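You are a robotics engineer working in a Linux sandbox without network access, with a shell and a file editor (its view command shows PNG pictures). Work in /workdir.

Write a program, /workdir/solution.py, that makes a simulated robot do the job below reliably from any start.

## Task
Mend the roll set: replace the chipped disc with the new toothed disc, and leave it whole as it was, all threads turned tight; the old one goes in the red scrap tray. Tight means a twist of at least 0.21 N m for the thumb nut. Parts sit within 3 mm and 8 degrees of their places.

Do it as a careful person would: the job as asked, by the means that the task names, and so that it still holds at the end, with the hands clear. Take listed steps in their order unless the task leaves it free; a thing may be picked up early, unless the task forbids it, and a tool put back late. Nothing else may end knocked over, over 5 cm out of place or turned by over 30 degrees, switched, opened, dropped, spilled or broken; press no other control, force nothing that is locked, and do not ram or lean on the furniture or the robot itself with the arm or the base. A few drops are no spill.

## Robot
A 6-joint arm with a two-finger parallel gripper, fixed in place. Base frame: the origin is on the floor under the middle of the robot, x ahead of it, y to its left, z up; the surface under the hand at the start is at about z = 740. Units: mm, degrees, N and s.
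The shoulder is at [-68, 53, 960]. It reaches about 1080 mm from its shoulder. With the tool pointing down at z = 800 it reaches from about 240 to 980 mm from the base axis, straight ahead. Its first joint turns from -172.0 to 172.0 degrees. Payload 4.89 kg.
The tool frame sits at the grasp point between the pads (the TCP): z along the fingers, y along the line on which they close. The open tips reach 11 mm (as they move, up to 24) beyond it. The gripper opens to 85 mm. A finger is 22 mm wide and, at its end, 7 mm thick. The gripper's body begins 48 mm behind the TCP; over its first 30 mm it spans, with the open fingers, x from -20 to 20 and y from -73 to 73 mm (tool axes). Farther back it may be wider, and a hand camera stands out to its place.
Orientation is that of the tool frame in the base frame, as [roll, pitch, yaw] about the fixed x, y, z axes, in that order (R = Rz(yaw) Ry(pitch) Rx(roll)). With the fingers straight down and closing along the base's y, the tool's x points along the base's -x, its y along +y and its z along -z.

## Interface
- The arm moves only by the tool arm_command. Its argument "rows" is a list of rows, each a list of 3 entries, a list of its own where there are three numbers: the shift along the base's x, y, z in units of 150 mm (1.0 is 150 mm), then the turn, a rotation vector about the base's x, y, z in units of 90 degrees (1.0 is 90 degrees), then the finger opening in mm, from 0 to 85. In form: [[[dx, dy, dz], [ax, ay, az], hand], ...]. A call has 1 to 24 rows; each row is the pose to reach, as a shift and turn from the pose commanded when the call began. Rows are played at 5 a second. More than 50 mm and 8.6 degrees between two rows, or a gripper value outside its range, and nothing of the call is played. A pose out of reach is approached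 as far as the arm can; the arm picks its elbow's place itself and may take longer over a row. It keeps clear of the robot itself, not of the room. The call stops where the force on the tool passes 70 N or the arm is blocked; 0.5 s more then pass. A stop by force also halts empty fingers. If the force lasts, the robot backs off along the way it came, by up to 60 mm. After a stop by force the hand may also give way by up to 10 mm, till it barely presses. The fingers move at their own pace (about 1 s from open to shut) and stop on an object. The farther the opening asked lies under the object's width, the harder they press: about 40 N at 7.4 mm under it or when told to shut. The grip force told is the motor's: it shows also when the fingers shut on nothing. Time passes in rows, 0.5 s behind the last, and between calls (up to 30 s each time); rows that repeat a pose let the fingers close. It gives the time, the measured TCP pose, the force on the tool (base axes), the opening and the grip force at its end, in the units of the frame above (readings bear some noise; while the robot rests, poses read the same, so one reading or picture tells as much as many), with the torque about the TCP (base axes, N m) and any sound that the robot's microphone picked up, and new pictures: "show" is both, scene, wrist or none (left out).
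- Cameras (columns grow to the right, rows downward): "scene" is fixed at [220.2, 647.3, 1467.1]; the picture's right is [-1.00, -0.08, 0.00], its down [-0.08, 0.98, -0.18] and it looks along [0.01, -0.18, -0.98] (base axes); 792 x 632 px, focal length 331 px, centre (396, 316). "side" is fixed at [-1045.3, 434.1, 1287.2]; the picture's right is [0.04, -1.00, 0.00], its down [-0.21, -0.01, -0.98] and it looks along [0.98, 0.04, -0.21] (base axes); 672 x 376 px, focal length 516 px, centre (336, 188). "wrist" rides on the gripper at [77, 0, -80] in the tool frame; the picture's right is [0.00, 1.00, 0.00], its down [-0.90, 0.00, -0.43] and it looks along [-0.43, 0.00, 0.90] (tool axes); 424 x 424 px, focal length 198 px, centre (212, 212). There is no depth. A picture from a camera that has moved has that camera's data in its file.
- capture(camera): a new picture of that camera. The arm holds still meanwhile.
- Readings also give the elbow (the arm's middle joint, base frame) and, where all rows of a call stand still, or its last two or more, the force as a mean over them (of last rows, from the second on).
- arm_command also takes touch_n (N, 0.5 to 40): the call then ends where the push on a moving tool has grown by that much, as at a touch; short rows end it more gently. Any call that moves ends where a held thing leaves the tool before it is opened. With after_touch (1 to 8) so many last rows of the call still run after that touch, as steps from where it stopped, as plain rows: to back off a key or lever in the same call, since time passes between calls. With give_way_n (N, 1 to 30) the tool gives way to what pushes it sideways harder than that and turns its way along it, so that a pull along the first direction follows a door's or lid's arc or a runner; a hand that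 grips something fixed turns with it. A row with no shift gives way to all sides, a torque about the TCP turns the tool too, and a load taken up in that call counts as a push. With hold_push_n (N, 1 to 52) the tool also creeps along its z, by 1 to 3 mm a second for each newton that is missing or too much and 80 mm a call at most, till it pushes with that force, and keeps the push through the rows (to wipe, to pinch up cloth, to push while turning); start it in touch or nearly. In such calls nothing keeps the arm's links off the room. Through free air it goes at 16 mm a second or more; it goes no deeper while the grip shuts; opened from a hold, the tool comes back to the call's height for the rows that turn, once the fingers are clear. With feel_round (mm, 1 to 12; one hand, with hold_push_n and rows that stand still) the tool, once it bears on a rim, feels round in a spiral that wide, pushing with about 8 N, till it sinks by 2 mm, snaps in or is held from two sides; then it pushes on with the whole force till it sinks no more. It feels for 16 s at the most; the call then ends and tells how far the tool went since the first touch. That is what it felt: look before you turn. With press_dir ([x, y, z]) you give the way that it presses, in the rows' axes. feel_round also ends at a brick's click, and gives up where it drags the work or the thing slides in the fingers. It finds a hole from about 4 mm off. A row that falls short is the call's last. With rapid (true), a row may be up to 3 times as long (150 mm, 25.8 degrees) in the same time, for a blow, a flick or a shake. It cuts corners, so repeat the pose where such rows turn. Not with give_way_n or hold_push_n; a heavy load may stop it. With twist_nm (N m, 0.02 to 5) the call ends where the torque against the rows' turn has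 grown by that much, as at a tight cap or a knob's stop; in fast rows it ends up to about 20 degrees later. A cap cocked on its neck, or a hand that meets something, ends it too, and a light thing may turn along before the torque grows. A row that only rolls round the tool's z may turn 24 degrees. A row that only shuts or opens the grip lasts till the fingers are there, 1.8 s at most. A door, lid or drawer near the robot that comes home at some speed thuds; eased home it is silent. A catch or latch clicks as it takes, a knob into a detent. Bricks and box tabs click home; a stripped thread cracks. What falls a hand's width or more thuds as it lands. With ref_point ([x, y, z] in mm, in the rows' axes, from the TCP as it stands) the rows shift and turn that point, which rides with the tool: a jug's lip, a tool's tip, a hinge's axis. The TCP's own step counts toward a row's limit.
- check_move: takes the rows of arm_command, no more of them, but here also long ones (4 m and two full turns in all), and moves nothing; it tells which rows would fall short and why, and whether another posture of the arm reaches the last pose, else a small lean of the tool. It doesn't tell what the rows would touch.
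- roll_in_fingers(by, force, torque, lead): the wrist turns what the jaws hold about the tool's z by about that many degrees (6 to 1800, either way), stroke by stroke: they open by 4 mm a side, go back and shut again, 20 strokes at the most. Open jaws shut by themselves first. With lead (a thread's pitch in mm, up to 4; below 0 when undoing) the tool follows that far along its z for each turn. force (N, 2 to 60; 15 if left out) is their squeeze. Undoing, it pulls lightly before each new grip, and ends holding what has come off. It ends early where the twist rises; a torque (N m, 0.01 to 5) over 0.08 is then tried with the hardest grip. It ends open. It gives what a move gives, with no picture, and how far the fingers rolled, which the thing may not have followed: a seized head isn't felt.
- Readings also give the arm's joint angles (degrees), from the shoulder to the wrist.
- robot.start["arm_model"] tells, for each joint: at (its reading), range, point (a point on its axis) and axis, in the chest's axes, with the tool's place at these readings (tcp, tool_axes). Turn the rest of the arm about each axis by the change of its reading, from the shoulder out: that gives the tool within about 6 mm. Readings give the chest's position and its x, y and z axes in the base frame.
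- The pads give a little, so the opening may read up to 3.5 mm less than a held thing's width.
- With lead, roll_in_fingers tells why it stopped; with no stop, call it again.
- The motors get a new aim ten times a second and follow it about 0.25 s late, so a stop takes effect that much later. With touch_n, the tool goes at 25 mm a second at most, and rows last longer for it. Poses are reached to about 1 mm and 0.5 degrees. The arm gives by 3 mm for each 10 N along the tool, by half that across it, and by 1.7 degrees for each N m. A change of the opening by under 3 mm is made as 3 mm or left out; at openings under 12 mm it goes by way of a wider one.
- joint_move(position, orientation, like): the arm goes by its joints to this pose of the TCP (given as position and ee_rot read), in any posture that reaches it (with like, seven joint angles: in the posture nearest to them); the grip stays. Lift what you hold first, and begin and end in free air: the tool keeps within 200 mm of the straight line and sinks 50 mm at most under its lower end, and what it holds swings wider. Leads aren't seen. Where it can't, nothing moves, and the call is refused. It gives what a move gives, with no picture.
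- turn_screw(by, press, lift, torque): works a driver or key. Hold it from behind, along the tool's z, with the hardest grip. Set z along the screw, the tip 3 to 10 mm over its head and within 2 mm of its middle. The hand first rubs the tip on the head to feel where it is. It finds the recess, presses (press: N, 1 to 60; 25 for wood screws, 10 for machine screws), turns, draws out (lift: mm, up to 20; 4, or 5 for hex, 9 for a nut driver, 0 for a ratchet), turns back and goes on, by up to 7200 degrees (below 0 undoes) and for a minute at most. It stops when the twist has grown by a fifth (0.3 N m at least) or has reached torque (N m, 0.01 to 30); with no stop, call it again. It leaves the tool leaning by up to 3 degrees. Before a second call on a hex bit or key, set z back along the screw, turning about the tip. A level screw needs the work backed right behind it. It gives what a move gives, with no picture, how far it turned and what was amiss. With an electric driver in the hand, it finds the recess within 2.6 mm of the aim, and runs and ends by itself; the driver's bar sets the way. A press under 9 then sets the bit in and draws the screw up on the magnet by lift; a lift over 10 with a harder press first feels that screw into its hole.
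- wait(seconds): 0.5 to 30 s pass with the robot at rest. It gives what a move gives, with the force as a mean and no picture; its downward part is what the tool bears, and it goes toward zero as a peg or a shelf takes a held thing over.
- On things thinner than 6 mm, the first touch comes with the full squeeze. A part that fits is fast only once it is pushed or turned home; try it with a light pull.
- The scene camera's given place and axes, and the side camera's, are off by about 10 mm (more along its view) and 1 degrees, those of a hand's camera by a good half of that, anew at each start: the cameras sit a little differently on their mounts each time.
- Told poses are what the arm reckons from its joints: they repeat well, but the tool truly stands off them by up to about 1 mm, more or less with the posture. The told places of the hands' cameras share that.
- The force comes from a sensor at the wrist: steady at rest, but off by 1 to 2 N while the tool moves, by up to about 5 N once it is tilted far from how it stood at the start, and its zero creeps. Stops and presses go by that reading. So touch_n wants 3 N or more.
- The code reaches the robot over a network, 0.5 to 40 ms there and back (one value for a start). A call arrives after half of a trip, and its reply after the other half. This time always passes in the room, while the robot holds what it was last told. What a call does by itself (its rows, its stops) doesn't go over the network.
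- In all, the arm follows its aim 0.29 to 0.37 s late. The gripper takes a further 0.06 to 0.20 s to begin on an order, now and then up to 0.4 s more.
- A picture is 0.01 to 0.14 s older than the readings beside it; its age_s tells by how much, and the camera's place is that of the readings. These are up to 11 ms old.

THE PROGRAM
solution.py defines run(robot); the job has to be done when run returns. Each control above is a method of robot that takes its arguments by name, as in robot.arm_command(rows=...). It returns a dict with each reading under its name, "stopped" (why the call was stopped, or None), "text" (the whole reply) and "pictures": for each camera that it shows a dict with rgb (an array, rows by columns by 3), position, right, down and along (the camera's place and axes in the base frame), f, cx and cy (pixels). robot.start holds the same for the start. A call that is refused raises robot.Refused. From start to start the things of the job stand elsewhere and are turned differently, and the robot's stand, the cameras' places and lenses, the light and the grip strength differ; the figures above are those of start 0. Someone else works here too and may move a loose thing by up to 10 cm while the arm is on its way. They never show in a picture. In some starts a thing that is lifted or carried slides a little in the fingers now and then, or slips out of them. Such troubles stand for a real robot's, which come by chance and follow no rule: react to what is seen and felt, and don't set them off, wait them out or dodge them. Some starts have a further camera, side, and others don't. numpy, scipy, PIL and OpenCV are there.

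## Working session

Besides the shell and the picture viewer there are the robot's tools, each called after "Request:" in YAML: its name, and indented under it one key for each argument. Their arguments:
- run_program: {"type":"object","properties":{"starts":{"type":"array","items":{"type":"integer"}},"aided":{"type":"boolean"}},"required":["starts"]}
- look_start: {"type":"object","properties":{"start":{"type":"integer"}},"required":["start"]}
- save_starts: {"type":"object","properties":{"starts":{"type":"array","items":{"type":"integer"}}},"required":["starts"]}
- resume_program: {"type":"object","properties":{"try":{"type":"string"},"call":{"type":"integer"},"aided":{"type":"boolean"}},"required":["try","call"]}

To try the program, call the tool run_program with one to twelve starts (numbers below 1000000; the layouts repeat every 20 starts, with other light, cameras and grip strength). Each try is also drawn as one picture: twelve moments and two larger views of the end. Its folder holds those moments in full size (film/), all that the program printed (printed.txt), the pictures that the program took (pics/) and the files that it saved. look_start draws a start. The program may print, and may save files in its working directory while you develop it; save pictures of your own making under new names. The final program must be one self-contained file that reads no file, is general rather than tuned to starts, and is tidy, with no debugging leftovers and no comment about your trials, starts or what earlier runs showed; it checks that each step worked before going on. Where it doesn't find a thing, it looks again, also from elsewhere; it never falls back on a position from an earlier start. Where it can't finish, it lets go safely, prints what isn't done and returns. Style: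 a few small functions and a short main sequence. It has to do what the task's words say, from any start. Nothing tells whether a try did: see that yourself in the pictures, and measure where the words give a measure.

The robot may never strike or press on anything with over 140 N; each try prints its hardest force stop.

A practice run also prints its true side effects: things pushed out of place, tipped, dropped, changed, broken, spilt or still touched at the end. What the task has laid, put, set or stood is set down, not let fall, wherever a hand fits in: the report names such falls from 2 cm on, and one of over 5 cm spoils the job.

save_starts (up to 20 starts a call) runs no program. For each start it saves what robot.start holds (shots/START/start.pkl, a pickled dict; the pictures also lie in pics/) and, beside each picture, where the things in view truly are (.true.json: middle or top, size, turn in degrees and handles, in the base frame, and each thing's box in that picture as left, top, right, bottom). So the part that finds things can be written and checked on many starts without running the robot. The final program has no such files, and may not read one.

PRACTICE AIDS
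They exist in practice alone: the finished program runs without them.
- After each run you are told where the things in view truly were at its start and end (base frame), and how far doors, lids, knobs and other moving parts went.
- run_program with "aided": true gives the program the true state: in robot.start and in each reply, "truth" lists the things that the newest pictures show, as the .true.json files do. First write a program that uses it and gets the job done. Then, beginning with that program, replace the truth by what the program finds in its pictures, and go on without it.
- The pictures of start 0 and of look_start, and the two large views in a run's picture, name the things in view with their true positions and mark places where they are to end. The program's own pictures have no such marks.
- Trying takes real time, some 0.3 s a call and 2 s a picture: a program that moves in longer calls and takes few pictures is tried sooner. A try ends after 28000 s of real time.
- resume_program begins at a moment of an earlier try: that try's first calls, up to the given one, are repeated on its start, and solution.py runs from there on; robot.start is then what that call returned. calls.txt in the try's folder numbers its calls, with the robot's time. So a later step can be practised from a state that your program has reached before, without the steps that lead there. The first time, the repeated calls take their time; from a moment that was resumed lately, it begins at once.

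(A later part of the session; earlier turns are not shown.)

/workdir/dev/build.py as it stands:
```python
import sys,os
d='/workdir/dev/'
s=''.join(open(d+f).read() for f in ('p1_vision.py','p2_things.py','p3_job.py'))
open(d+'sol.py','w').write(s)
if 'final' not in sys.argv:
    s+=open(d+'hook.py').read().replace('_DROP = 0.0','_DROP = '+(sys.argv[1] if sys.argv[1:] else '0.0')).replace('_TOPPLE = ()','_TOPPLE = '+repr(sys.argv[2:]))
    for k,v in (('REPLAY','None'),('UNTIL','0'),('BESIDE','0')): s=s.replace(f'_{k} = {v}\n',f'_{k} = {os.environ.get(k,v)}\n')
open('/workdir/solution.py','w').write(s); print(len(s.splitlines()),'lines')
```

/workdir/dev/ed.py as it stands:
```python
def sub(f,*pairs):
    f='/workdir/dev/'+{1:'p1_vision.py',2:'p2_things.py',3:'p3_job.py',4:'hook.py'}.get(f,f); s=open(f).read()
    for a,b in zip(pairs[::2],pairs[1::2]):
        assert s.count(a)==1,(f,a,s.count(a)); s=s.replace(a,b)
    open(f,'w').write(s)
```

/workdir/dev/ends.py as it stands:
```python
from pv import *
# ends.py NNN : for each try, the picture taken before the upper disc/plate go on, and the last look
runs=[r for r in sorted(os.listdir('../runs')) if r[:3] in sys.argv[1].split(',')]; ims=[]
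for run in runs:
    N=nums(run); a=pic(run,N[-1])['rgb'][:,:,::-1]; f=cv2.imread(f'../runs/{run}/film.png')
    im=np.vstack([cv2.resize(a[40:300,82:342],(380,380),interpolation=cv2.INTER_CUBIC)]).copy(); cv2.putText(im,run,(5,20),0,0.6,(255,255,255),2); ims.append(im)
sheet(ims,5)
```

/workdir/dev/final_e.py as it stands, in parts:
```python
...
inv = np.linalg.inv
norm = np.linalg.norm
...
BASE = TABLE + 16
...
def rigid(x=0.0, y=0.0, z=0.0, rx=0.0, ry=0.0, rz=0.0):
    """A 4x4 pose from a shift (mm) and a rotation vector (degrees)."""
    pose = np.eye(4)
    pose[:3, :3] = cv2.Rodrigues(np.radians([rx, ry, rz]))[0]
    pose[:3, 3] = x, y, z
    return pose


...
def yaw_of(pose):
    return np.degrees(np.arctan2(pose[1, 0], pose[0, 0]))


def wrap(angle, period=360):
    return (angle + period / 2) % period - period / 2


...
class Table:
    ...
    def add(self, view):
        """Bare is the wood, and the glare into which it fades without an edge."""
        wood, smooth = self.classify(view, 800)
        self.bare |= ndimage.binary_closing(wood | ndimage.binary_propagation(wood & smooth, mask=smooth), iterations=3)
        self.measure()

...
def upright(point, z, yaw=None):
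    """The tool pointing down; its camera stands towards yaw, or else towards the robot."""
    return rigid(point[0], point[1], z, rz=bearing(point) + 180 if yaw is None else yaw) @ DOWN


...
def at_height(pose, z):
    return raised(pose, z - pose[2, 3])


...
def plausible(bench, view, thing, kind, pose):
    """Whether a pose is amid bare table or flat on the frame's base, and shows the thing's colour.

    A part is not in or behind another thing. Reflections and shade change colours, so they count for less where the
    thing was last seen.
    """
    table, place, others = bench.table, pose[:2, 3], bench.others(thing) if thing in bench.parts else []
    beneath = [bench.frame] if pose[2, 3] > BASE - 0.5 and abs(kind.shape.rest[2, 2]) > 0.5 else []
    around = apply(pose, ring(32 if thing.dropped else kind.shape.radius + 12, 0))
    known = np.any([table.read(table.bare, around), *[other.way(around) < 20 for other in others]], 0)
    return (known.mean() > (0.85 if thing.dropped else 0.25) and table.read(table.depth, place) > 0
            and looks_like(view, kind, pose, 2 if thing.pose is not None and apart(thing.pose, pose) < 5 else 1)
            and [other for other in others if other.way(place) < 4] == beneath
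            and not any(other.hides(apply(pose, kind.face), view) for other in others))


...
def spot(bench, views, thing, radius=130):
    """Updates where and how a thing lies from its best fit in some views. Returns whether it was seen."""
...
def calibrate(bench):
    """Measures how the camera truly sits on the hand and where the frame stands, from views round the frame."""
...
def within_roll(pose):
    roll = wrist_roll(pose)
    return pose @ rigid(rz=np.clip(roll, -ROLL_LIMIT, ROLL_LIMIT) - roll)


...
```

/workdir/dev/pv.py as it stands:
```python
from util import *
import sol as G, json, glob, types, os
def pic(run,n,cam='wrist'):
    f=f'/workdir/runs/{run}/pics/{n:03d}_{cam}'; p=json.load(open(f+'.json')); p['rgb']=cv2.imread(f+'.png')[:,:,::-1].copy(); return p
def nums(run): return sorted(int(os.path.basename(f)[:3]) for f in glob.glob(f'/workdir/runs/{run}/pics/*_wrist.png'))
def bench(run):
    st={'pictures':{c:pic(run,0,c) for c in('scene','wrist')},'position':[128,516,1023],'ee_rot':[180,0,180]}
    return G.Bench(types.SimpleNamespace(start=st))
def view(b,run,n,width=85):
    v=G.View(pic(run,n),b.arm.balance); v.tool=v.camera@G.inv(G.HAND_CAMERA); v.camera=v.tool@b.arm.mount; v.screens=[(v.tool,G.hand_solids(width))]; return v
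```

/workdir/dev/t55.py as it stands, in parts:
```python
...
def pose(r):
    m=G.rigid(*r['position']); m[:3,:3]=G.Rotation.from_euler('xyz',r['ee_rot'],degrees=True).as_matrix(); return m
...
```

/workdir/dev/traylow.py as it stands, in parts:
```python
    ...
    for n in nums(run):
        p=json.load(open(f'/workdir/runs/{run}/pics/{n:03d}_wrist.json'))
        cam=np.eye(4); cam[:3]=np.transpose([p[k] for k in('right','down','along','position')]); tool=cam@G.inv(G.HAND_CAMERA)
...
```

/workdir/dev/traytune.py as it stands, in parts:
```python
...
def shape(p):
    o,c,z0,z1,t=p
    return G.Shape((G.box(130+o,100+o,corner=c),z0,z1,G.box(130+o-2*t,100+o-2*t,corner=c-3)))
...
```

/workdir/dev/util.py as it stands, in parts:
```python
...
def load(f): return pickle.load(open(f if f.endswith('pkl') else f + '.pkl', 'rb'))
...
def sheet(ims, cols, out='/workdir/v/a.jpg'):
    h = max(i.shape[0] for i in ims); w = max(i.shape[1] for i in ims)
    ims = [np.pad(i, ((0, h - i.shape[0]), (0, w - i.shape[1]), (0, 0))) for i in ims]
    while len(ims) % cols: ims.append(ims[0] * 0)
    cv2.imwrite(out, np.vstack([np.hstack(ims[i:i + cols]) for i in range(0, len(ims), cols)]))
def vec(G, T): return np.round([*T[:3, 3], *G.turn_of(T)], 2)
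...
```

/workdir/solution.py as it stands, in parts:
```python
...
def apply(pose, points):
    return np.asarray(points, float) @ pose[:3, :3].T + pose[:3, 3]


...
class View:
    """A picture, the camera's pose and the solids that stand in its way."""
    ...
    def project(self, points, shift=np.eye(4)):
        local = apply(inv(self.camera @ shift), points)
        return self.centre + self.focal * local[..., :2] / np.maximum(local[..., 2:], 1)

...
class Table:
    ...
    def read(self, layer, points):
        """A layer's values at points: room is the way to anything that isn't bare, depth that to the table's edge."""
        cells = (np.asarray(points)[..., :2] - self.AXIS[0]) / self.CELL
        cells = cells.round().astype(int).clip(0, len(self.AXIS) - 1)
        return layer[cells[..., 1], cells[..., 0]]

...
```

View /workdir/v/b.jpg

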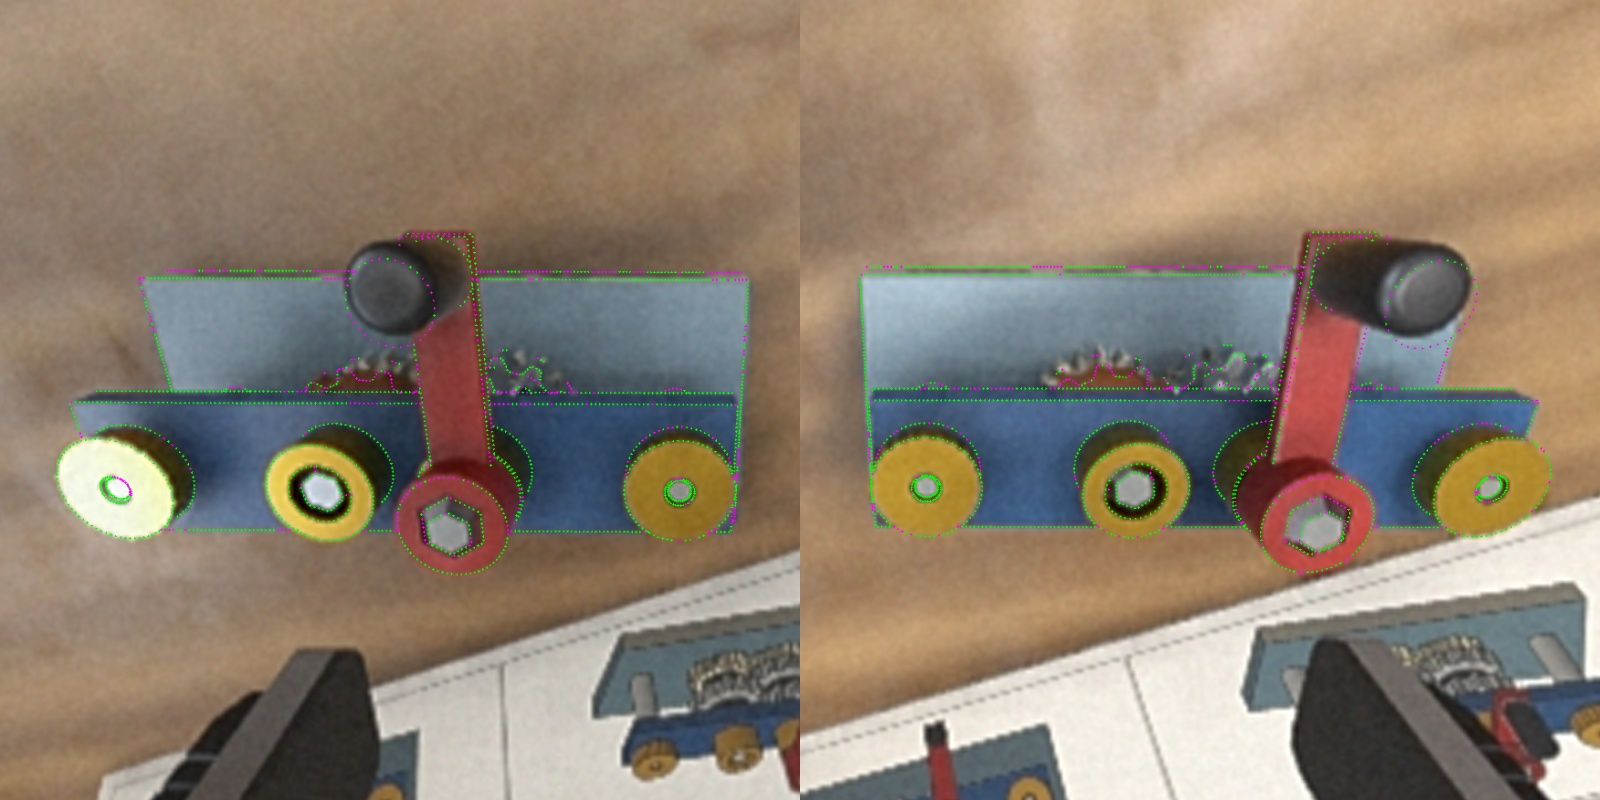

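```bash
cd /workdir/dev; grep -h "= calibrate" ../runs/*/log.txt | sed 's/.*mount \[//; s/\].*//' | sort -u | python3 -c "
import sys,numpy as np
a=np.array([[float(x) for x in l.split()] for l in sys.stdin if len(l.split())==6]); np.set_printoptions(suppress=True,precision=2)
a=a[np.unique(a[:,:3].round(0),axis=0,return_index=True)[1]]
print(len(a),'std',a.std(0),'max',abs(a).max(0)); print(np.sort(a[:,2]))"
python3 - <<'E'
from ed import sub
sub(3,"""    beneath = [bench.frame] if pose[2, 3] > BASE - 0.5 and abs(kind.shape.rest[2, 2]) > 0.5 else []
""","""    beneath = [bench.frame] if others and pose[2, 3] > BASE - 0.5 and abs(kind.shape.rest[2, 2]) > 0.5 else []
""")
E
python3 build.py final
cat > calstress.py <<'E'
from pv import *
import time
F={'039_start700':(584,381,-14),'039_start702':(357,520,14),'039_start706':(384,387,-25),'039_start707':(509,599,-85),'041_start715':(448,651,-63),'041_start716':(672,192,-89),'041_start719':(474,377,-128),'041_start718':(580,448,-5),'041_start712':(425,535,-35),'039_start711':(598,460,-57)}
def prep(run):
    x,y,a=F[run]; b=bench(run); N=nums(run); vs={n:view(b,run,n) for n in N if 0<n<100}
    hi=[n for n in vs if abs(vs[n].tool[2,3]-1130)<5 and n<22]
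    cal=[]
    for dx,dy,z,yaw in (0,-20,230,-90),(-70,-10,190,-90),(70,-10,190,-90),(10,-40,180,0),(-10,-40,180,180):
        g=G.within_roll(G.at_height(G.rigid(x,y,740,rz=a)@G.upright((dx,dy),0,yaw),740+z))
        cal.append(min(vs,key=lambda n:np.linalg.norm((vs[n].tool-g)[:3,3])+abs(G.wrap(G.yaw_of(vs[n].tool)-G.yaw_of(g)))))
    return hi,cal
class Lost(Exception): pass
def lost(*a): raise Lost()
G.search=lost
def trial(run,hi,cal,mount):
    b=bench(run); b.arm.mount=mount
    for n in hi: b.table.add(view(b,run,n))
    if not G.spot(b,[view(b,run,n) for n in hi[2:]],b.frame,550): return 'survey',None
    k=[0]
    def approach(bench,thing,stance):
        v=view(b,run,cal[k[0]]); k[0]+=1
        if not G.spot(b,[v],thing): raise Lost()
        return v
    G.approach=approach
    try: G.calibrate(b)
    except Lost: return f'lost{k[0]}',None
    except G.Setback: return 'disagree',None
    return f'ok{b.best_fit:.2f}',b.arm.mount
if __name__=='__main__':
    rng=np.random.default_rng(int(sys.argv[1]))
    for run in list(F)[int(sys.argv[1])%2::2]:
        hi,cal=prep(run); r,true=trial(run,hi,cal,G.HAND_CAMERA); print(run,cal,r,None if true is None else vec(G,G.inv(G.HAND_CAMERA)@true),flush=True)
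        if true is None: continue
        for dz in (-24,-18,18,24):
            e=G.rigid(*rng.normal(0,5,2),dz,*rng.normal(0,0.6,3)); r,m=trial(run,hi,cal,true@G.inv(e))
            print('   ',vec(G,e).round(1),r,'' if m is None else round(float(np.linalg.norm((m-true)[:3,3])),2),flush=True)
E
export OMP_NUM_THREADS=1 OPENBLAS_NUM_THREADS=1; (timeout 560 python3 calstress.py 0 > cs0.txt 2>&1 & timeout 560 python3 calstress.py 1 > cs1.txt 2>&1; wait); cat cs0.txt cs1.txt
```

```text
73 std [5.05 3.63 6.26 0.36 1.22 0.95] max [32.69 16.15 13.47  1.26 10.17  7.63]
[-13.47 -12.68 -12.15 -11.22 -11.09 -10.68 -10.29  -9.86  -9.42  -8.81
  -8.53  -7.39  -6.17  -6.11  -6.04  -5.82  -5.61  -4.98  -4.92  -4.76
  -4.29  -4.22  -3.9   -3.89  -3.65  -3.31  -3.17  -2.93  -2.71  -2.54
  -1.28  -1.23  -1.03  -0.93  -0.73  -0.15   0.02   0.15   0.59   0.97
   1.24   1.24   1.29   1.41   1.56   1.62   1.73   2.03   2.52   2.57
   2.58   2.92   3.46   3.47   3.7    4.     4.49   4.88   4.98   5.09
   5.28   5.44   6.5    7.85   8.     8.35   8.4    8.56   8.62   8.96
   9.09  10.88  12.91]
1276 lines
039_start700 [20, 23, 26, 29, 33] ok0.81 [ 0.65 -1.14 -8.38 -0.54 -0.27  0.01]
    [  0.6  -0.7 -24.    0.4   0.1  -0.3] ok0.81 0.0
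    [  1.8   6.5 -18.    0.6  -0.4  -0.8] ok0.81 0.0
    [-3.1  0.2 18.  -1.4 -0.1 -0.8] ok0.81 0.0
    [-3.7 -2.7 24.  -0.2  0.2  0.6] ok0.81 0.0
039_start706 [22, 24, 27, 30, 37] ok0.83 [  5.58  -4.2  -11.96   0.29   0.27   0.47]
    [ -0.6   6.8 -24.   -0.4   0.2   0.5] ok0.83 0.0
    [  0.5  -3.7 -18.   -0.6  -0.3   0.1] ok0.83 0.01
    [-5.  -1.  18.  -0.1  0.3  0.1] ok0.83 0.0
    [ 1.8 -3.3 24.  -0.1  0.5  0.9] ok0.83 0.01
039_start702 [23, 25, 28, 31, 35] ok0.76 [-3.32  5.19  4.33 -0.1  -0.41  0.54]
    [  1.7   4.1 -24.    0.2  -0.8   0.5] ok0.76 0.0
    [  2.2  -2.7 -18.    0.4   0.2   0.2] ok0.76 0.0
    [ 0.1  2.7 18.  -0.4 -0.1 -0.3] ok0.76 0.0
    [ 3.   0.2 24.  -0.2 -0.5 -0.2] ok0.76 0.0
039_start707 [23, 25, 28, 31, 35] ok0.73 [ 4.6   2.53 -3.03 -0.06 -0.13  0.2 ]
    [  0.   -1.4 -24.    0.8   0.6  -1.6] ok0.73 0.01
    [ -9.4  -0.9 -18.   -0.2   0.1   0.1] ok0.73 0.0
```

```bash
cd /workdir/dev; export OMP_NUM_THREADS=1 OPENBLAS_NUM_THREADS=1; cat > cs715.py <<'E'
from calstress import *
run=sys.argv[1]; hi,cal=prep(run); r,true=trial(run,hi,cal,G.HAND_CAMERA); print(run,cal,r,None if true is None else vec(G,G.inv(G.HAND_CAMERA)@true),flush=True)
for e in ((10,-8,-20,0.8,0.8,0),(-10,8,20,-0.8,0.8,1)):
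    e=G.rigid(*e); r,m=trial(run,hi,cal,true@G.inv(e)); print('   ',vec(G,e).round(1),r,'' if m is None else round(float(np.linalg.norm((m-true)[:3,3])),2),flush=True)
E
(timeout 500 python3 cs715.py 041_start715 > cs0.txt 2>&1 & timeout 500 python3 cs715.py 041_start719 > cs1.txt 2>&1; wait); cat cs0.txt cs1.txt; cp ../solution.py final_f.py; diff final_e.py final_f.py
```

```text
041_start715 [23, 76, 38, 81, 91] ok0.73 [-4.66  2.23 16.62  0.58 -0.2  -0.33]
    [ 10.   -8.  -20.    0.8   0.8   0. ] ok0.73 0.0
    [-10.    8.   20.   -0.8   0.8   1. ] ok0.73 0.01
041_start719 [23, 26, 28, 31, 35] ok0.67 [-4.91  0.98  6.07  0.52 -0.52 -0.49]
    [ 10.   -8.  -20.    0.8   0.8   0. ] ok0.67 0.0
    [-10.    8.   20.   -0.8   0.8   1. ] ok0.67 0.01
748c748
<     beneath = [bench.frame] if pose[2, 3] > BASE - 0.5 and abs(kind.shape.rest[2, 2]) > 0.5 else []
---
>     beneath = [bench.frame] if others and pose[2, 3] > BASE - 0.5 and abs(kind.shape.rest[2, 2]) > 0.5 else []
```

```bash
cd /workdir; cmp solution.py dev/final_f.py && echo same; python3 -c "import ast;ast.parse(open('solution.py').read())"; grep -c "_LOG\|hook" solution.py
```

```text
same
0
```

Request:
run_program:
  starts: [715,821,844,865,888,909,930,951,973,996,1017,1040]

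```text
start 715: the program ran to its end; ended at 949 s after 528 calls; force stops 0; side effects: none; picture: runs/042_start715/film.png
truly, at the start (base frame, mm): roll frame middle [448.0, 651.0, 792.0], turned -63.0 degrees; drive gear middle [439.0, 669.0, 761.0], turned -63.0 degrees; drive gear middle [457.0, 633.0, 761.0], turned -53.0 degrees; toothed disc middle [439.0, 669.0, 771.0], turned -63.0 degrees; toothed disc middle [259.0, 801.0, 745.0], turned 178.0 degrees; toothed disc middle [439.0, 669.0, 791.0], turned -63.0 degrees; bearing plate middle [448.0, 651.0, 810.0], turned -63.0 degrees; hand crank middle [414.0, 656.0, 842.0], turned -63.0 degrees; thumb nut middle [413.0, 719.0, 814.0], turned -63.0 degrees; thumb nut middle [482.0, 583.0, 814.0], turned -63.0 degrees; chipped disc middle [457.0, 633.0, 781.0], turned -53.0 degrees; red scrap tray top [559.0, 350.0, 744.0], turned -82.0 degrees; scrap tray middle [559.0, 350.0, 752.0], turned -82.0 degrees
truly, at the end (base frame, mm): roll frame middle [447.0, 651.0, 792.0], turned -63.0 degrees; drive gear middle [438.0, 669.0, 761.0], turned -63.0 degrees; drive gear middle [456.0, 633.0, 761.0], turned -53.0 degrees; toothed disc middle [438.0, 669.0, 771.0], turned -63.0 degrees; toothed disc middle [457.0, 633.0, 781.0], turned -114.0 degrees; toothed disc middle [439.0, 669.0, 791.0], turned -64.0 degrees; bearing plate middle [448.0, 651.0, 810.0], turned -63.0 degrees; hand crank middle [414.0, 656.0, 842.0], turned -63.0 degrees; thumb nut middle [413.0, 719.0, 814.0], turned -96.0 degrees; thumb nut middle [481.0, 583.0, 814.0], turned -86.0 degrees; chipped disc middle [560.0, 350.0, 749.0], turned -145.0 degrees; red scrap tray top [559.0, 350.0, 744.0], turned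 -82.0 degrees; leaflet middle [609.0, 775.0, 873.0], turned -42.0 degrees; scrap tray middle [559.0, 350.0, 752.0], turned -82.0 degrees
bearing plate: it slipped from the fingers
upper disc: it slipped from the fingers
upper disc: it slipped from the fingers
spacing collar: it has slid in the fingers
right thumb nut: tight at 0.41 N m
left thumb nut: tight at 0.39 N m

start 821: the program ran to its end; ended at 886 s after 471 calls; force stops 0; side effects: none; picture: runs/042_start821/film.png
truly, at the start (base frame, mm): roll frame middle [544.0, 613.0, 792.0], turned -34.0 degrees; drive gear middle [527.0, 624.0, 761.0], turned -34.0 degrees; drive gear middle [561.0, 602.0, 761.0], turned -24.0 degrees; toothed disc middle [527.0, 624.0, 771.0], turned -34.0 degrees; toothed disc middle [468.0, 799.0, 745.0], turned 121.0 degrees; toothed disc middle [527.0, 624.0, 791.0], turned -34.0 degrees; bearing plate middle [544.0, 613.0, 810.0], turned -34.0 degrees; hand crank middle [512.0, 601.0, 842.0], turned -34.0 degrees; thumb nut middle [481.0, 655.0, 814.0], turned -34.0 degrees; thumb nut middle [607.0, 571.0, 814.0], turned -34.0 degrees; chipped disc middle [561.0, 602.0, 781.0], turned -24.0 degrees; red scrap tray top [675.0, 429.0, 744.0], turned -27.0 degrees; scrap tray middle [675.0, 429.0, 752.0], turned -27.0 degrees
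truly, at the end (base frame, mm): roll frame middle [544.0, 613.0, 792.0], turned -34.0 degrees; drive gear middle [527.0, 624.0, 761.0], turned -34.0 degrees; drive gear middle [560.0, 601.0, 761.0], turned -24.0 degrees; toothed disc middle [527.0, 624.0, 771.0], turned -34.0 degrees; toothed disc middle [561.0, 601.0, 781.0], turned -144.0 degrees; toothed disc middle [528.0, 624.0, 791.0], turned -34.0 degrees; bearing plate middle [544.0, 613.0, 810.0], turned -34.0 degrees; hand crank middle [512.0, 601.0, 842.0], turned -34.0 degrees; thumb nut middle [481.0, 655.0, 814.0], turned -24.0 degrees; thumb nut middle [607.0, 570.0, 814.0], turned -23.0 degrees; chipped disc middle [676.0, 423.0, 749.0], turned -146.0 degrees; red scrap tray top [675.0, 429.0, 744.0], turned -27.0 degrees; scrap tray middle [675.0, 429.0, 752.0], turned -27.0 degrees; leaflet middle [611.0, 902.0, 873.0], turned -50.0 degrees
new disc: it had to be taken with a leaning hand
right thumb nut: tight at 0.37 N m
left thumb nut: tight at 0.36 N m

start 844: the program ran to its end; ended at 818 s after 435 calls; force stops 0; side effects: none; picture: runs/042_start844/film.png
truly, at the start (base frame, mm): roll frame middle [502.0, 648.0, 792.0], turned -42.0 degrees; drive gear middle [487.0, 661.0, 761.0], turned -42.0 degrees; drive gear middle [517.0, 635.0, 761.0], turned -32.0 degrees; toothed disc middle [487.0, 661.0, 771.0], turned -42.0 degrees; toothed disc middle [354.0, 563.0, 745.0], turned 69.0 degrees; toothed disc middle [487.0, 661.0, 791.0], turned -42.0 degrees; bearing plate middle [502.0, 648.0, 810.0], turned -42.0 degrees; hand crank middle [469.0, 641.0, 842.0], turned -42.0 degrees; thumb nut middle [445.0, 699.0, 814.0], turned -42.0 degrees; thumb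 nut middle [559.0, 598.0, 814.0], turned -42.0 degrees; chipped disc middle [517.0, 635.0, 781.0], turned -32.0 degrees; red scrap tray top [597.0, 454.0, 744.0], turned -40.0 degrees; scrap tray middle [597.0, 454.0, 752.0], turned -40.0 degrees
truly, at the end (base frame, mm): roll frame middle [502.0, 648.0, 792.0], turned -42.0 degrees; drive gear middle [487.0, 661.0, 761.0], turned -42.0 degrees; drive gear middle [517.0, 635.0, 761.0], turned -32.0 degrees; toothed disc middle [487.0, 661.0, 771.0], turned -42.0 degrees; toothed disc middle [517.0, 635.0, 781.0], turned -152.0 degrees; toothed disc middle [487.0, 662.0, 791.0], turned -42.0 degrees; bearing plate middle [502.0, 649.0, 810.0], turned -42.0 degrees; hand crank middle [469.0, 641.0, 842.0], turned -42.0 degrees; thumb nut middle [445.0, 699.0, 814.0], turned -30.0 degrees; thumb nut middle [558.0, 598.0, 814.0], turned -43.0 degrees; chipped disc middle [597.0, 454.0, 749.0], turned -140.0 degrees; red scrap tray top [597.0, 454.0, 744.0], turned -40.0 degrees; leaflet middle [694.0, 848.0, 873.0], turned -41.0 degrees; scrap tray middle [597.0, 454.0, 752.0], turned -40.0 degrees
right thumb nut: tight at 0.39 N m
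left thumb nut: tight at 0.35 N m

start 865: the program ran to its end; ended at 864 s after 450 calls; force stops 0; side effects: none; picture: runs/042_start865/film.png
truly, at the start (base frame, mm): roll frame middle [427.0, 606.0, 792.0], turned -77.0 degrees; drive gear middle [423.0, 626.0, 761.0], turned -77.0 degrees; drive gear middle [432.0, 587.0, 761.0], turned -67.0 degrees; toothed disc middle [423.0, 626.0, 771.0], turned -77.0 degrees; toothed disc middle [239.0, 585.0, 745.0], turned 96.0 degrees; toothed disc middle [423.0, 626.0, 791.0], turned -77.0 degrees; spacing collar middle [432.0, 587.0, 791.0], turned -67.0 degrees; bearing plate middle [427.0, 606.0, 810.0], turned -77.0 degrees; hand crank middle [396.0, 619.0, 842.0], turned -77.0 degrees; thumb nut middle [410.0, 680.0, 814.0], turned -77.0 degrees; thumb nut middle [445.0, 532.0, 814.0], turned -77.0 degrees; chipped disc middle [432.0, 587.0, 781.0], turned -67.0 degrees; red scrap tray top [605.0, 473.0, 744.0], turned -36.0 degrees
truly, at the end (base frame, mm): roll frame middle [427.0, 606.0, 792.0], turned -77.0 degrees; drive gear middle [423.0, 626.0, 761.0], turned -77.0 degrees; drive gear middle [432.0, 587.0, 761.0], turned -67.0 degrees; toothed disc middle [423.0, 626.0, 771.0], turned -77.0 degrees; toothed disc middle [432.0, 587.0, 781.0], turned 173.0 degrees; toothed disc middle [423.0, 626.0, 791.0], turned -77.0 degrees; spacing collar middle [432.0, 587.0, 791.0], turned -67.0 degrees; bearing plate middle [427.0, 606.0, 810.0], turned -77.0 degrees; hand crank middle [396.0, 619.0, 842.0], turned -77.0 degrees; thumb nut middle [410.0, 680.0, 814.0], turned -66.0 degrees; thumb nut middle [445.0, 532.0, 814.0], turned -104.0 degrees; chipped disc middle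 [605.0, 474.0, 749.0], turned -139.0 degrees; red scrap tray top [605.0, 473.0, 744.0], turned -36.0 degrees; leaflet middle [593.0, 761.0, 873.0], turned -47.0 degrees; scrap tray middle [605.0, 473.0, 752.0], turned -36.0 degrees
right thumb nut: tight at 0.39 N m
left thumb nut: tight at 0.38 N m

start 888: the program ran to its end; ended at 800 s after 441 calls; force stops 0; side effects: none; picture: runs/042_start888/film.png
truly, at the start (base frame, mm): roll frame middle [560.0, 532.0, 792.0], turned -89.0 degrees; drive gear middle [560.0, 552.0, 761.0], turned -89.0 degrees; drive gear middle [561.0, 512.0, 761.0], turned -79.0 degrees; toothed disc middle [560.0, 552.0, 771.0], turned -89.0 degrees; spacing collar middle [561.0, 512.0, 771.0], turned -79.0 degrees; spacing collar middle [560.0, 552.0, 781.0], turned -89.0 degrees; toothed disc middle [377.0, 629.0, 745.0], turned -90.0 degrees; toothed disc middle [560.0, 552.0, 791.0], turned -89.0 degrees; spacing collar middle [561.0, 512.0, 791.0], turned -79.0 degrees; bearing plate middle [560.0, 532.0, 810.0], turned -89.0 degrees; hand crank middle [532.0, 551.0, 842.0], turned -89.0 degrees; thumb nut middle [558.0, 608.0, 814.0], turned -89.0 degrees; thumb nut middle [562.0, 456.0, 814.0], turned -89.0 degrees; chipped disc middle [561.0, 512.0, 781.0], turned -79.0 degrees; red scrap tray top [716.0, 390.0, 744.0], turned -25.0 degrees
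truly, at the end (base frame, mm): roll frame middle [560.0, 532.0, 792.0], turned -89.0 degrees; drive gear middle [559.0, 552.0, 761.0], turned -88.0 degrees; drive gear middle [560.0, 512.0, 761.0], turned -79.0 degrees; toothed disc middle [559.0, 552.0, 771.0], turned -88.0 degrees; spacing collar middle [560.0, 512.0, 771.0], turned -79.0 degrees; spacing collar middle [559.0, 552.0, 781.0], turned -88.0 degrees; toothed disc middle [561.0, 512.0, 781.0], turned -19.0 degrees; toothed disc middle [559.0, 552.0, 791.0], turned -88.0 degrees; spacing collar middle [561.0, 512.0, 791.0], turned -78.0 degrees; bearing plate middle [560.0, 532.0, 810.0], turned -89.0 degrees; hand crank middle [532.0, 551.0, 842.0], turned -89.0 degrees; thumb nut middle [558.0, 608.0, 814.0], turned -74.0 degrees; thumb nut middle [562.0, 456.0, 814.0], turned -121.0 degrees; chipped disc middle [714.0, 387.0, 749.0], turned -149.0 degrees; red scrap tray top [716.0, 390.0, 744.0], turned -25.0 degrees; leaflet middle [619.0, 810.0, 873.0], turned -43.0 degrees
right thumb nut: tight at 0.35 N m
left thumb nut: tight at 0.39 N m

start 909: the program ran to its end; ended at 907 s after 477 calls; force stops 0; side effects: none; picture: runs/042_start909/film.png
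truly, at the start (base frame, mm): roll frame middle [539.0, 318.0, 792.0], turned -33.0 degrees; drive gear middle [522.0, 329.0, 761.0], turned -33.0 degrees; drive gear middle [556.0, 307.0, 761.0], turned -23.0 degrees; toothed disc middle [522.0, 329.0, 771.0], turned -33.0 degrees; toothed disc middle [334.0, 546.0, 745.0], turned 77.0 degrees; bearing plate middle [539.0, 318.0, 810.0], turned -33.0 degrees; hand crank middle [508.0, 306.0, 842.0], turned -33.0 degrees; thumb nut middle [475.0, 359.0, 814.0], turned -33.0 degrees; thumb nut middle [603.0, 277.0, 814.0], turned -33.0 degrees; chipped disc middle [556.0, 307.0, 781.0], turned -23.0 degrees; red scrap tray top [683.0, 436.0, 744.0], turned -46.0 degrees
truly, at the end (base frame, mm): roll frame middle [539.0, 318.0, 792.0], turned -33.0 degrees; drive gear middle [522.0, 329.0, 761.0], turned -33.0 degrees; drive gear middle [556.0, 307.0, 761.0], turned -23.0 degrees; toothed disc middle [522.0, 329.0, 771.0], turned -33.0 degrees; toothed disc middle [556.0, 308.0, 781.0], turned 157.0 degrees; bearing plate middle [540.0, 318.0, 810.0], turned -33.0 degrees; hand crank middle [508.0, 306.0, 842.0], turned -33.0 degrees; thumb nut middle [475.0, 359.0, 814.0], turned -10.0 degrees; thumb nut middle [603.0, 277.0, 814.0], turned 101.0 degrees; chipped disc middle [681.0, 436.0, 749.0], turned -148.0 degrees; red scrap tray top [683.0, 436.0, 744.0], turned -46.0 degrees; scrap tray middle [683.0, 436.0, 752.0], turned -46.0 degrees
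right thumb nut: it has slid in the fingers
right thumb nut: it slipped from the fingers
right thumb nut: tight at 0.40 N m
left thumb nut: tight at 0.38 N m

start 930: the program ran to its end; ended at 843 s after 445 calls; force stops 0; side effects: none; picture: runs/042_start930/film.png
truly, at the start (base frame, mm): roll frame middle [557.0, 503.0, 792.0], turned -43.0 degrees; drive gear middle [543.0, 517.0, 761.0], turned -43.0 degrees; drive gear middle [572.0, 490.0, 761.0], turned -33.0 degrees; toothed disc middle [543.0, 517.0, 771.0], turned -43.0 degrees; spacing collar middle [543.0, 517.0, 781.0], turned -43.0 degrees; toothed disc middle [460.0, 675.0, 745.0], turned -166.0 degrees; toothed disc middle [543.0, 517.0, 791.0], turned -43.0 degrees; spacing collar middle [572.0, 489.0, 791.0], turned -33.0 degrees; bearing plate middle [557.0, 503.0, 810.0], turned -43.0 degrees; hand crank middle [524.0, 496.0, 842.0], turned -42.0 degrees; thumb nut middle [501.0, 554.0, 814.0], turned -43.0 degrees; thumb nut middle [613.0, 452.0, 814.0], turned -43.0 degrees; chipped disc middle [572.0, 489.0, 781.0], turned -33.0 degrees; red scrap tray top [825.0, 458.0, 744.0], turned -77.0 degrees
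truly, at the end (base frame, mm): roll frame middle [557.0, 503.0, 792.0], turned -43.0 degrees; drive gear middle [543.0, 516.0, 761.0], turned -43.0 degrees; drive gear middle [572.0, 489.0, 761.0], turned -33.0 degrees; toothed disc middle [543.0, 516.0, 771.0], turned -43.0 degrees; spacing collar middle [543.0, 516.0, 781.0], turned -43.0 degrees; toothed disc middle [572.0, 489.0, 781.0], turned -93.0 degrees; toothed disc middle [542.0, 517.0, 791.0], turned -42.0 degrees; spacing collar middle [572.0, 489.0, 791.0], turned -34.0 degrees; bearing plate middle [557.0, 503.0, 810.0], turned -43.0 degrees; hand crank middle [524.0, 496.0, 842.0], turned -43.0 degrees; thumb nut middle [501.0, 554.0, 814.0], turned -49.0 degrees; thumb nut middle [613.0, 451.0, 814.0], turned -35.0 degrees; chipped disc middle [825.0, 458.0, 749.0], turned -149.0 degrees; leaflet middle [631.0, 780.0, 873.0], turned -49.0 degrees; scrap tray middle [825.0, 458.0, 752.0], turned -77.0 degrees
right thumb nut: tight at 0.36 N m
left thumb nut: tight at 0.36 N m

start 951: the program ran to its end; ended at 861 s after 444 calls; force stops 0; side effects: none; picture: runs/042_start951/film.png
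truly, at the start (base frame, mm): roll frame middle [598.0, 460.0, 792.0], turned -57.0 degrees; drive gear middle [588.0, 477.0, 761.0], turned -57.0 degrees; drive gear middle [609.0, 443.0, 761.0], turned -47.0 degrees; toothed disc middle [588.0, 477.0, 771.0], turned -57.0 degrees; toothed disc middle [372.0, 414.0, 745.0], turned -104.0 degrees; toothed disc middle [588.0, 477.0, 791.0], turned -57.0 degrees; bearing plate middle [598.0, 460.0, 810.0], turned -57.0 degrees; hand crank middle [565.0, 462.0, 842.0], turned -57.0 degrees; thumb nut middle [557.0, 524.0, 814.0], turned -57.0 degrees; thumb nut middle [640.0, 396.0, 814.0], turned -57.0 degrees; chipped disc middle [609.0, 443.0, 781.0], turned -47.0 degrees; red scrap tray top [871.0, 374.0, 744.0], turned -24.0 degrees
truly, at the end (base frame, mm): roll frame middle [598.0, 460.0, 792.0], turned -57.0 degrees; drive gear middle [588.0, 477.0, 761.0], turned -57.0 degrees; drive gear middle [609.0, 443.0, 761.0], turned -47.0 degrees; toothed disc middle [588.0, 477.0, 771.0], turned -57.0 degrees; toothed disc middle [610.0, 443.0, 781.0], turned -47.0 degrees; toothed disc middle [588.0, 477.0, 791.0], turned -57.0 degrees; bearing plate middle [599.0, 460.0, 810.0], turned -57.0 degrees; hand crank middle [565.0, 462.0, 842.0], turned -57.0 degrees; thumb nut middle [557.0, 524.0, 814.0], turned -70.0 degrees; thumb nut middle [640.0, 396.0, 814.0], turned -63.0 degrees; chipped disc middle [873.0, 374.0, 749.0], turned -155.0 degrees; red scrap tray top [871.0, 374.0, 744.0], turned -24.0 degrees; leaflet middle [743.0, 701.0, 873.0], turned -42.0 degrees; scrap tray middle [871.0, 374.0, 752.0], turned -24.0 degrees
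right thumb nut: tight at 0.37 N m
left thumb nut: tight at 0.40 N m

start 973: the program ran to its end; ended at 881 s after 489 calls; force stops 0; side effects: none; picture: runs/042_start973/film.png
truly, at the start (base frame, mm): roll frame middle [507.0, 477.0, 792.0], turned -53.0 degrees; drive gear middle [495.0, 493.0, 761.0], turned -53.0 degrees; drive gear middle [519.0, 461.0, 761.0], turned -43.0 degrees; toothed disc middle [495.0, 493.0, 771.0], turned -53.0 degrees; toothed disc middle [433.0, 859.0, 745.0], turned 89.0 degrees; toothed disc middle [495.0, 493.0, 791.0], turned -53.0 degrees; bearing plate middle [507.0, 477.0, 810.0], turned -53.0 degrees; hand crank middle [473.0, 476.0, 842.0], turned -53.0 degrees; thumb nut middle [461.0, 537.0, 814.0], turned -53.0 degrees; thumb nut middle [553.0, 416.0, 814.0], turned -53.0 degrees; chipped disc middle [519.0, 461.0, 781.0], turned -43.0 degrees; red scrap tray top [713.0, 325.0, 744.0], turned -31.0 degrees
truly, at the end (base frame, mm): roll frame middle [507.0, 477.0, 792.0], turned -53.0 degrees; drive gear middle [495.0, 493.0, 761.0], turned -53.0 degrees; drive gear middle [519.0, 461.0, 761.0], turned -43.0 degrees; toothed disc middle [495.0, 493.0, 771.0], turned -53.0 degrees; toothed disc middle [519.0, 461.0, 781.0], turned 137.0 degrees; toothed disc middle [495.0, 493.0, 791.0], turned -53.0 degrees; bearing plate middle [507.0, 477.0, 810.0], turned -53.0 degrees; hand crank middle [473.0, 476.0, 842.0], turned -53.0 degrees; thumb nut middle [461.0, 537.0, 814.0], turned -61.0 degrees; thumb nut middle [553.0, 416.0, 814.0], turned -112.0 degrees; chipped disc middle [712.0, 324.0, 749.0], turned -154.0 degrees; red scrap tray top [713.0, 325.0, 744.0], turned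 -31.0 degrees; scrap tray middle [713.0, 325.0, 752.0], turned -31.0 degrees; leaflet middle [807.0, 714.0, 873.0], turned -53.0 degrees
new disc: it had to be taken with a leaning hand
right thumb nut: tight at 0.37 N m
left thumb nut: tight at 0.39 N m
hand crank: it has slid in the fingers

start 996: the program ran to its end; ended at 1040 s after 568 calls; force stops 0; side effects: none; picture: runs/042_start996/film.png
truly, at the start (base frame, mm): roll frame middle [672.0, 192.0, 792.0], turned -89.0 degrees; drive gear middle [671.0, 212.0, 761.0], turned -89.0 degrees; drive gear middle [672.0, 172.0, 761.0], turned -79.0 degrees; toothed disc middle [671.0, 212.0, 771.0], turned -89.0 degrees; toothed disc middle [524.0, 231.0, 745.0], turned -179.0 degrees; toothed disc middle [671.0, 212.0, 791.0], turned -89.0 degrees; bearing plate middle [672.0, 192.0, 810.0], turned -89.0 degrees; hand crank middle [644.0, 211.0, 842.0], turned -89.0 degrees; thumb nut middle [671.0, 268.0, 814.0], turned -89.0 degrees; thumb nut middle [672.0, 116.0, 814.0], turned -89.0 degrees; chipped disc middle [672.0, 172.0, 781.0], turned -79.0 degrees; red scrap tray top [555.0, -8.0, 744.0], turned -113.0 degrees
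truly, at the end (base frame, mm): roll frame middle [671.0, 191.0, 792.0], turned -89.0 degrees; drive gear middle [671.0, 212.0, 761.0], turned -89.0 degrees; drive gear middle [672.0, 172.0, 761.0], turned -79.0 degrees; toothed disc middle [671.0, 212.0, 771.0], turned -89.0 degrees; toothed disc middle [672.0, 171.0, 781.0], turned 40.0 degrees; toothed disc middle [672.0, 211.0, 791.0], turned 30.0 degrees; bearing plate middle [672.0, 191.0, 810.0], turned -89.0 degrees; hand crank middle [644.0, 211.0, 842.0], turned -89.0 degrees; thumb nut middle [671.0, 267.0, 814.0], turned -108.0 degrees; thumb nut middle [672.0, 115.0, 814.0], turned -88.0 degrees; chipped disc middle [556.0, -10.0, 749.0], turned 179.0 degrees; red scrap tray top [555.0, -8.0, 744.0], turned -113.0 degrees; leaflet middle [849.0, 283.0, 873.0], turned -89.0 degrees; scrap tray middle [555.0, -8.0, 752.0], turned -113.0 degrees
upper disc: it slipped from the fingers
new disc: it slipped from the fingers
bearing plate: it does not go onto its seat
bearing plate: it is no longer where it was
right thumb nut: tight at 0.36 N m
left thumb nut: tight at 0.38 N m
hand crank: it has slid in the fingers
hand crank: it slipped from the fingers

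start 1017: the program ran to its end; ended at 998 s after 547 calls; force stops 0; side effects: none; picture: runs/042_start1017/film.png
truly, at the start (base frame, mm): roll frame middle [436.0, 426.0, 792.0], turned 13.0 degrees; drive gear middle [416.0, 422.0, 761.0], turned 13.0 degrees; drive gear middle [455.0, 431.0, 761.0], turned 23.0 degrees; toothed disc middle [416.0, 422.0, 771.0], turned 13.0 degrees; spacing collar middle [416.0, 422.0, 781.0], turned 13.0 degrees; toothed disc middle [351.0, 615.0, 745.0], turned 138.0 degrees; toothed disc middle [416.0, 422.0, 791.0], turned 13.0 degrees; bearing plate middle [436.0, 426.0, 810.0], turned 13.0 degrees; hand crank middle [423.0, 395.0, 842.0], turned 13.0 degrees; thumb nut middle [362.0, 409.0, 814.0], turned 13.0 degrees; thumb nut middle [510.0, 444.0, 814.0], turned 13.0 degrees; chipped disc middle [455.0, 431.0, 781.0], turned 23.0 degrees; red scrap tray top [568.0, 270.0, 744.0], turned -75.0 degrees; scrap tray middle [568.0, 270.0, 752.0], turned -75.0 degrees
truly, at the end (base frame, mm): roll frame middle [436.0, 426.0, 792.0], turned 13.0 degrees; drive gear middle [416.0, 422.0, 761.0], turned 13.0 degrees; drive gear middle [455.0, 431.0, 761.0], turned 23.0 degrees; toothed disc middle [416.0, 422.0, 771.0], turned 13.0 degrees; spacing collar middle [416.0, 422.0, 781.0], turned 13.0 degrees; toothed disc middle [456.0, 431.0, 781.0], turned 83.0 degrees; toothed disc middle [416.0, 422.0, 791.0], turned -47.0 degrees; bearing plate middle [436.0, 426.0, 810.0], turned 13.0 degrees; hand crank middle [422.0, 395.0, 842.0], turned 13.0 degrees; thumb nut middle [362.0, 409.0, 814.0], turned 70.0 degrees; thumb nut middle [510.0, 444.0, 814.0], turned 119.0 degrees; chipped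 disc middle [567.0, 271.0, 749.0], turned 28.0 degrees; red scrap tray top [568.0, 270.0, 744.0], turned -75.0 degrees; leaflet middle [593.0, 656.0, 873.0], turned -46.0 degrees; scrap tray middle [568.0, 270.0, 752.0], turned -75.0 degrees
spacing collar: it slipped from the fingers
right thumb nut: it is no longer where it was
right thumb nut: it has slid in the fingers
right thumb nut: tight at 0.40 N m
left thumb nut: tight at 0.36 N m
hand crank: it slipped from the fingers
hand crank: it slipped from the fingers

start 1040: the program ran to its end; ended at 855 s after 455 calls; force stops 0; side effects: none; picture: runs/042_start1040/film.png
truly, at the start (base frame, mm): roll frame middle [584.0, 381.0, 792.0], turned -14.0 degrees; drive gear middle [604.0, 376.0, 761.0], turned -4.0 degrees; toothed disc middle [565.0, 386.0, 771.0], turned -14.0 degrees; toothed disc middle [649.0, 651.0, 745.0], turned -56.0 degrees; toothed disc middle [565.0, 386.0, 791.0], turned -14.0 degrees; bearing plate middle [584.0, 381.0, 810.0], turned -14.0 degrees; hand crank middle [558.0, 360.0, 842.0], turned -14.0 degrees; thumb nut middle [511.0, 400.0, 814.0], turned -14.0 degrees; thumb nut middle [658.0, 362.0, 814.0], turned -14.0 degrees; chipped disc middle [604.0, 376.0, 781.0], turned -4.0 degrees; red scrap tray top [802.0, 464.0, 744.0], turned -19.0 degrees
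truly, at the end (base frame, mm): roll frame middle [584.0, 381.0, 792.0], turned -14.0 degrees; drive gear middle [604.0, 376.0, 761.0], turned -4.0 degrees; toothed disc middle [565.0, 386.0, 771.0], turned -14.0 degrees; toothed disc middle [603.0, 376.0, 781.0], turned 56.0 degrees; toothed disc middle [565.0, 386.0, 791.0], turned -14.0 degrees; bearing plate middle [584.0, 382.0, 810.0], turned -15.0 degrees; hand crank middle [558.0, 360.0, 842.0], turned -14.0 degrees; thumb nut middle [511.0, 400.0, 814.0], turned 2.0 degrees; thumb nut middle [658.0, 362.0, 814.0], turned 38.0 degrees; chipped disc middle [802.0, 463.0, 749.0], turned -148.0 degrees; red scrap tray top [802.0, 464.0, 744.0], turned -19.0 degrees; scrap tray middle [802.0, 464.0, 752.0], turned -19.0 degrees
right thumb nut: tight at 0.38 N m
left thumb nut: tight at 0.48 N m
```

```bash
cd /workdir/dev; cmp ../solution.py ../runs/042_start1040/solution.py && echo same; python3 ends.py 042; cat > stack.py <<'E'
from pv import *
F={715:(448,651,-63),821:(544,613,-34),844:(502,648,-42),865:(427,606,-77),888:(560,532,-89),909:(539,318,-33),930:(557,503,-43),951:(598,460,-57),973:(507,477,-53),996:(672,192,-89),1017:(436,426,13),1040:(584,381,-14)}
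ims=[]
for s,(x,y,a) in F.items():
    run=f'042_start{s}'; goal=G.apply(G.rigid(x,y,900,rz=a),[0,-70,0]); hit=[]
    for n in nums(run):
        p=json.load(open(f'/workdir/runs/{run}/pics/{n:03d}_wrist.json'))
        cam=np.eye(4); cam[:3]=np.transpose([p[k] for k in('right','down','along','position')]); tool=cam@G.inv(G.HAND_CAMERA)
        if n>200 and np.linalg.norm(tool[:3,3]-goal)<9: hit.append((n,cam,p))
    n,cam,p=hit[-1]; P=pic(run,n); c=G.View(P).project(np.array([x,y,785.])).round().astype(int)
    im=cv2.resize(cv2.getRectSubPix(P['rgb'][:,:,::-1].copy(),(150,150),(float(c[0]),float(c[1]))),(400,400),interpolation=cv2.INTER_CUBIC); cv2.putText(im,f'{s} #{n}',(5,20),0,0.6,(255,255,255),2); ims.append(im)
sheet(ims,4,'/workdir/v/b.jpg')
E
python3 stack.py
```

```text
same
```

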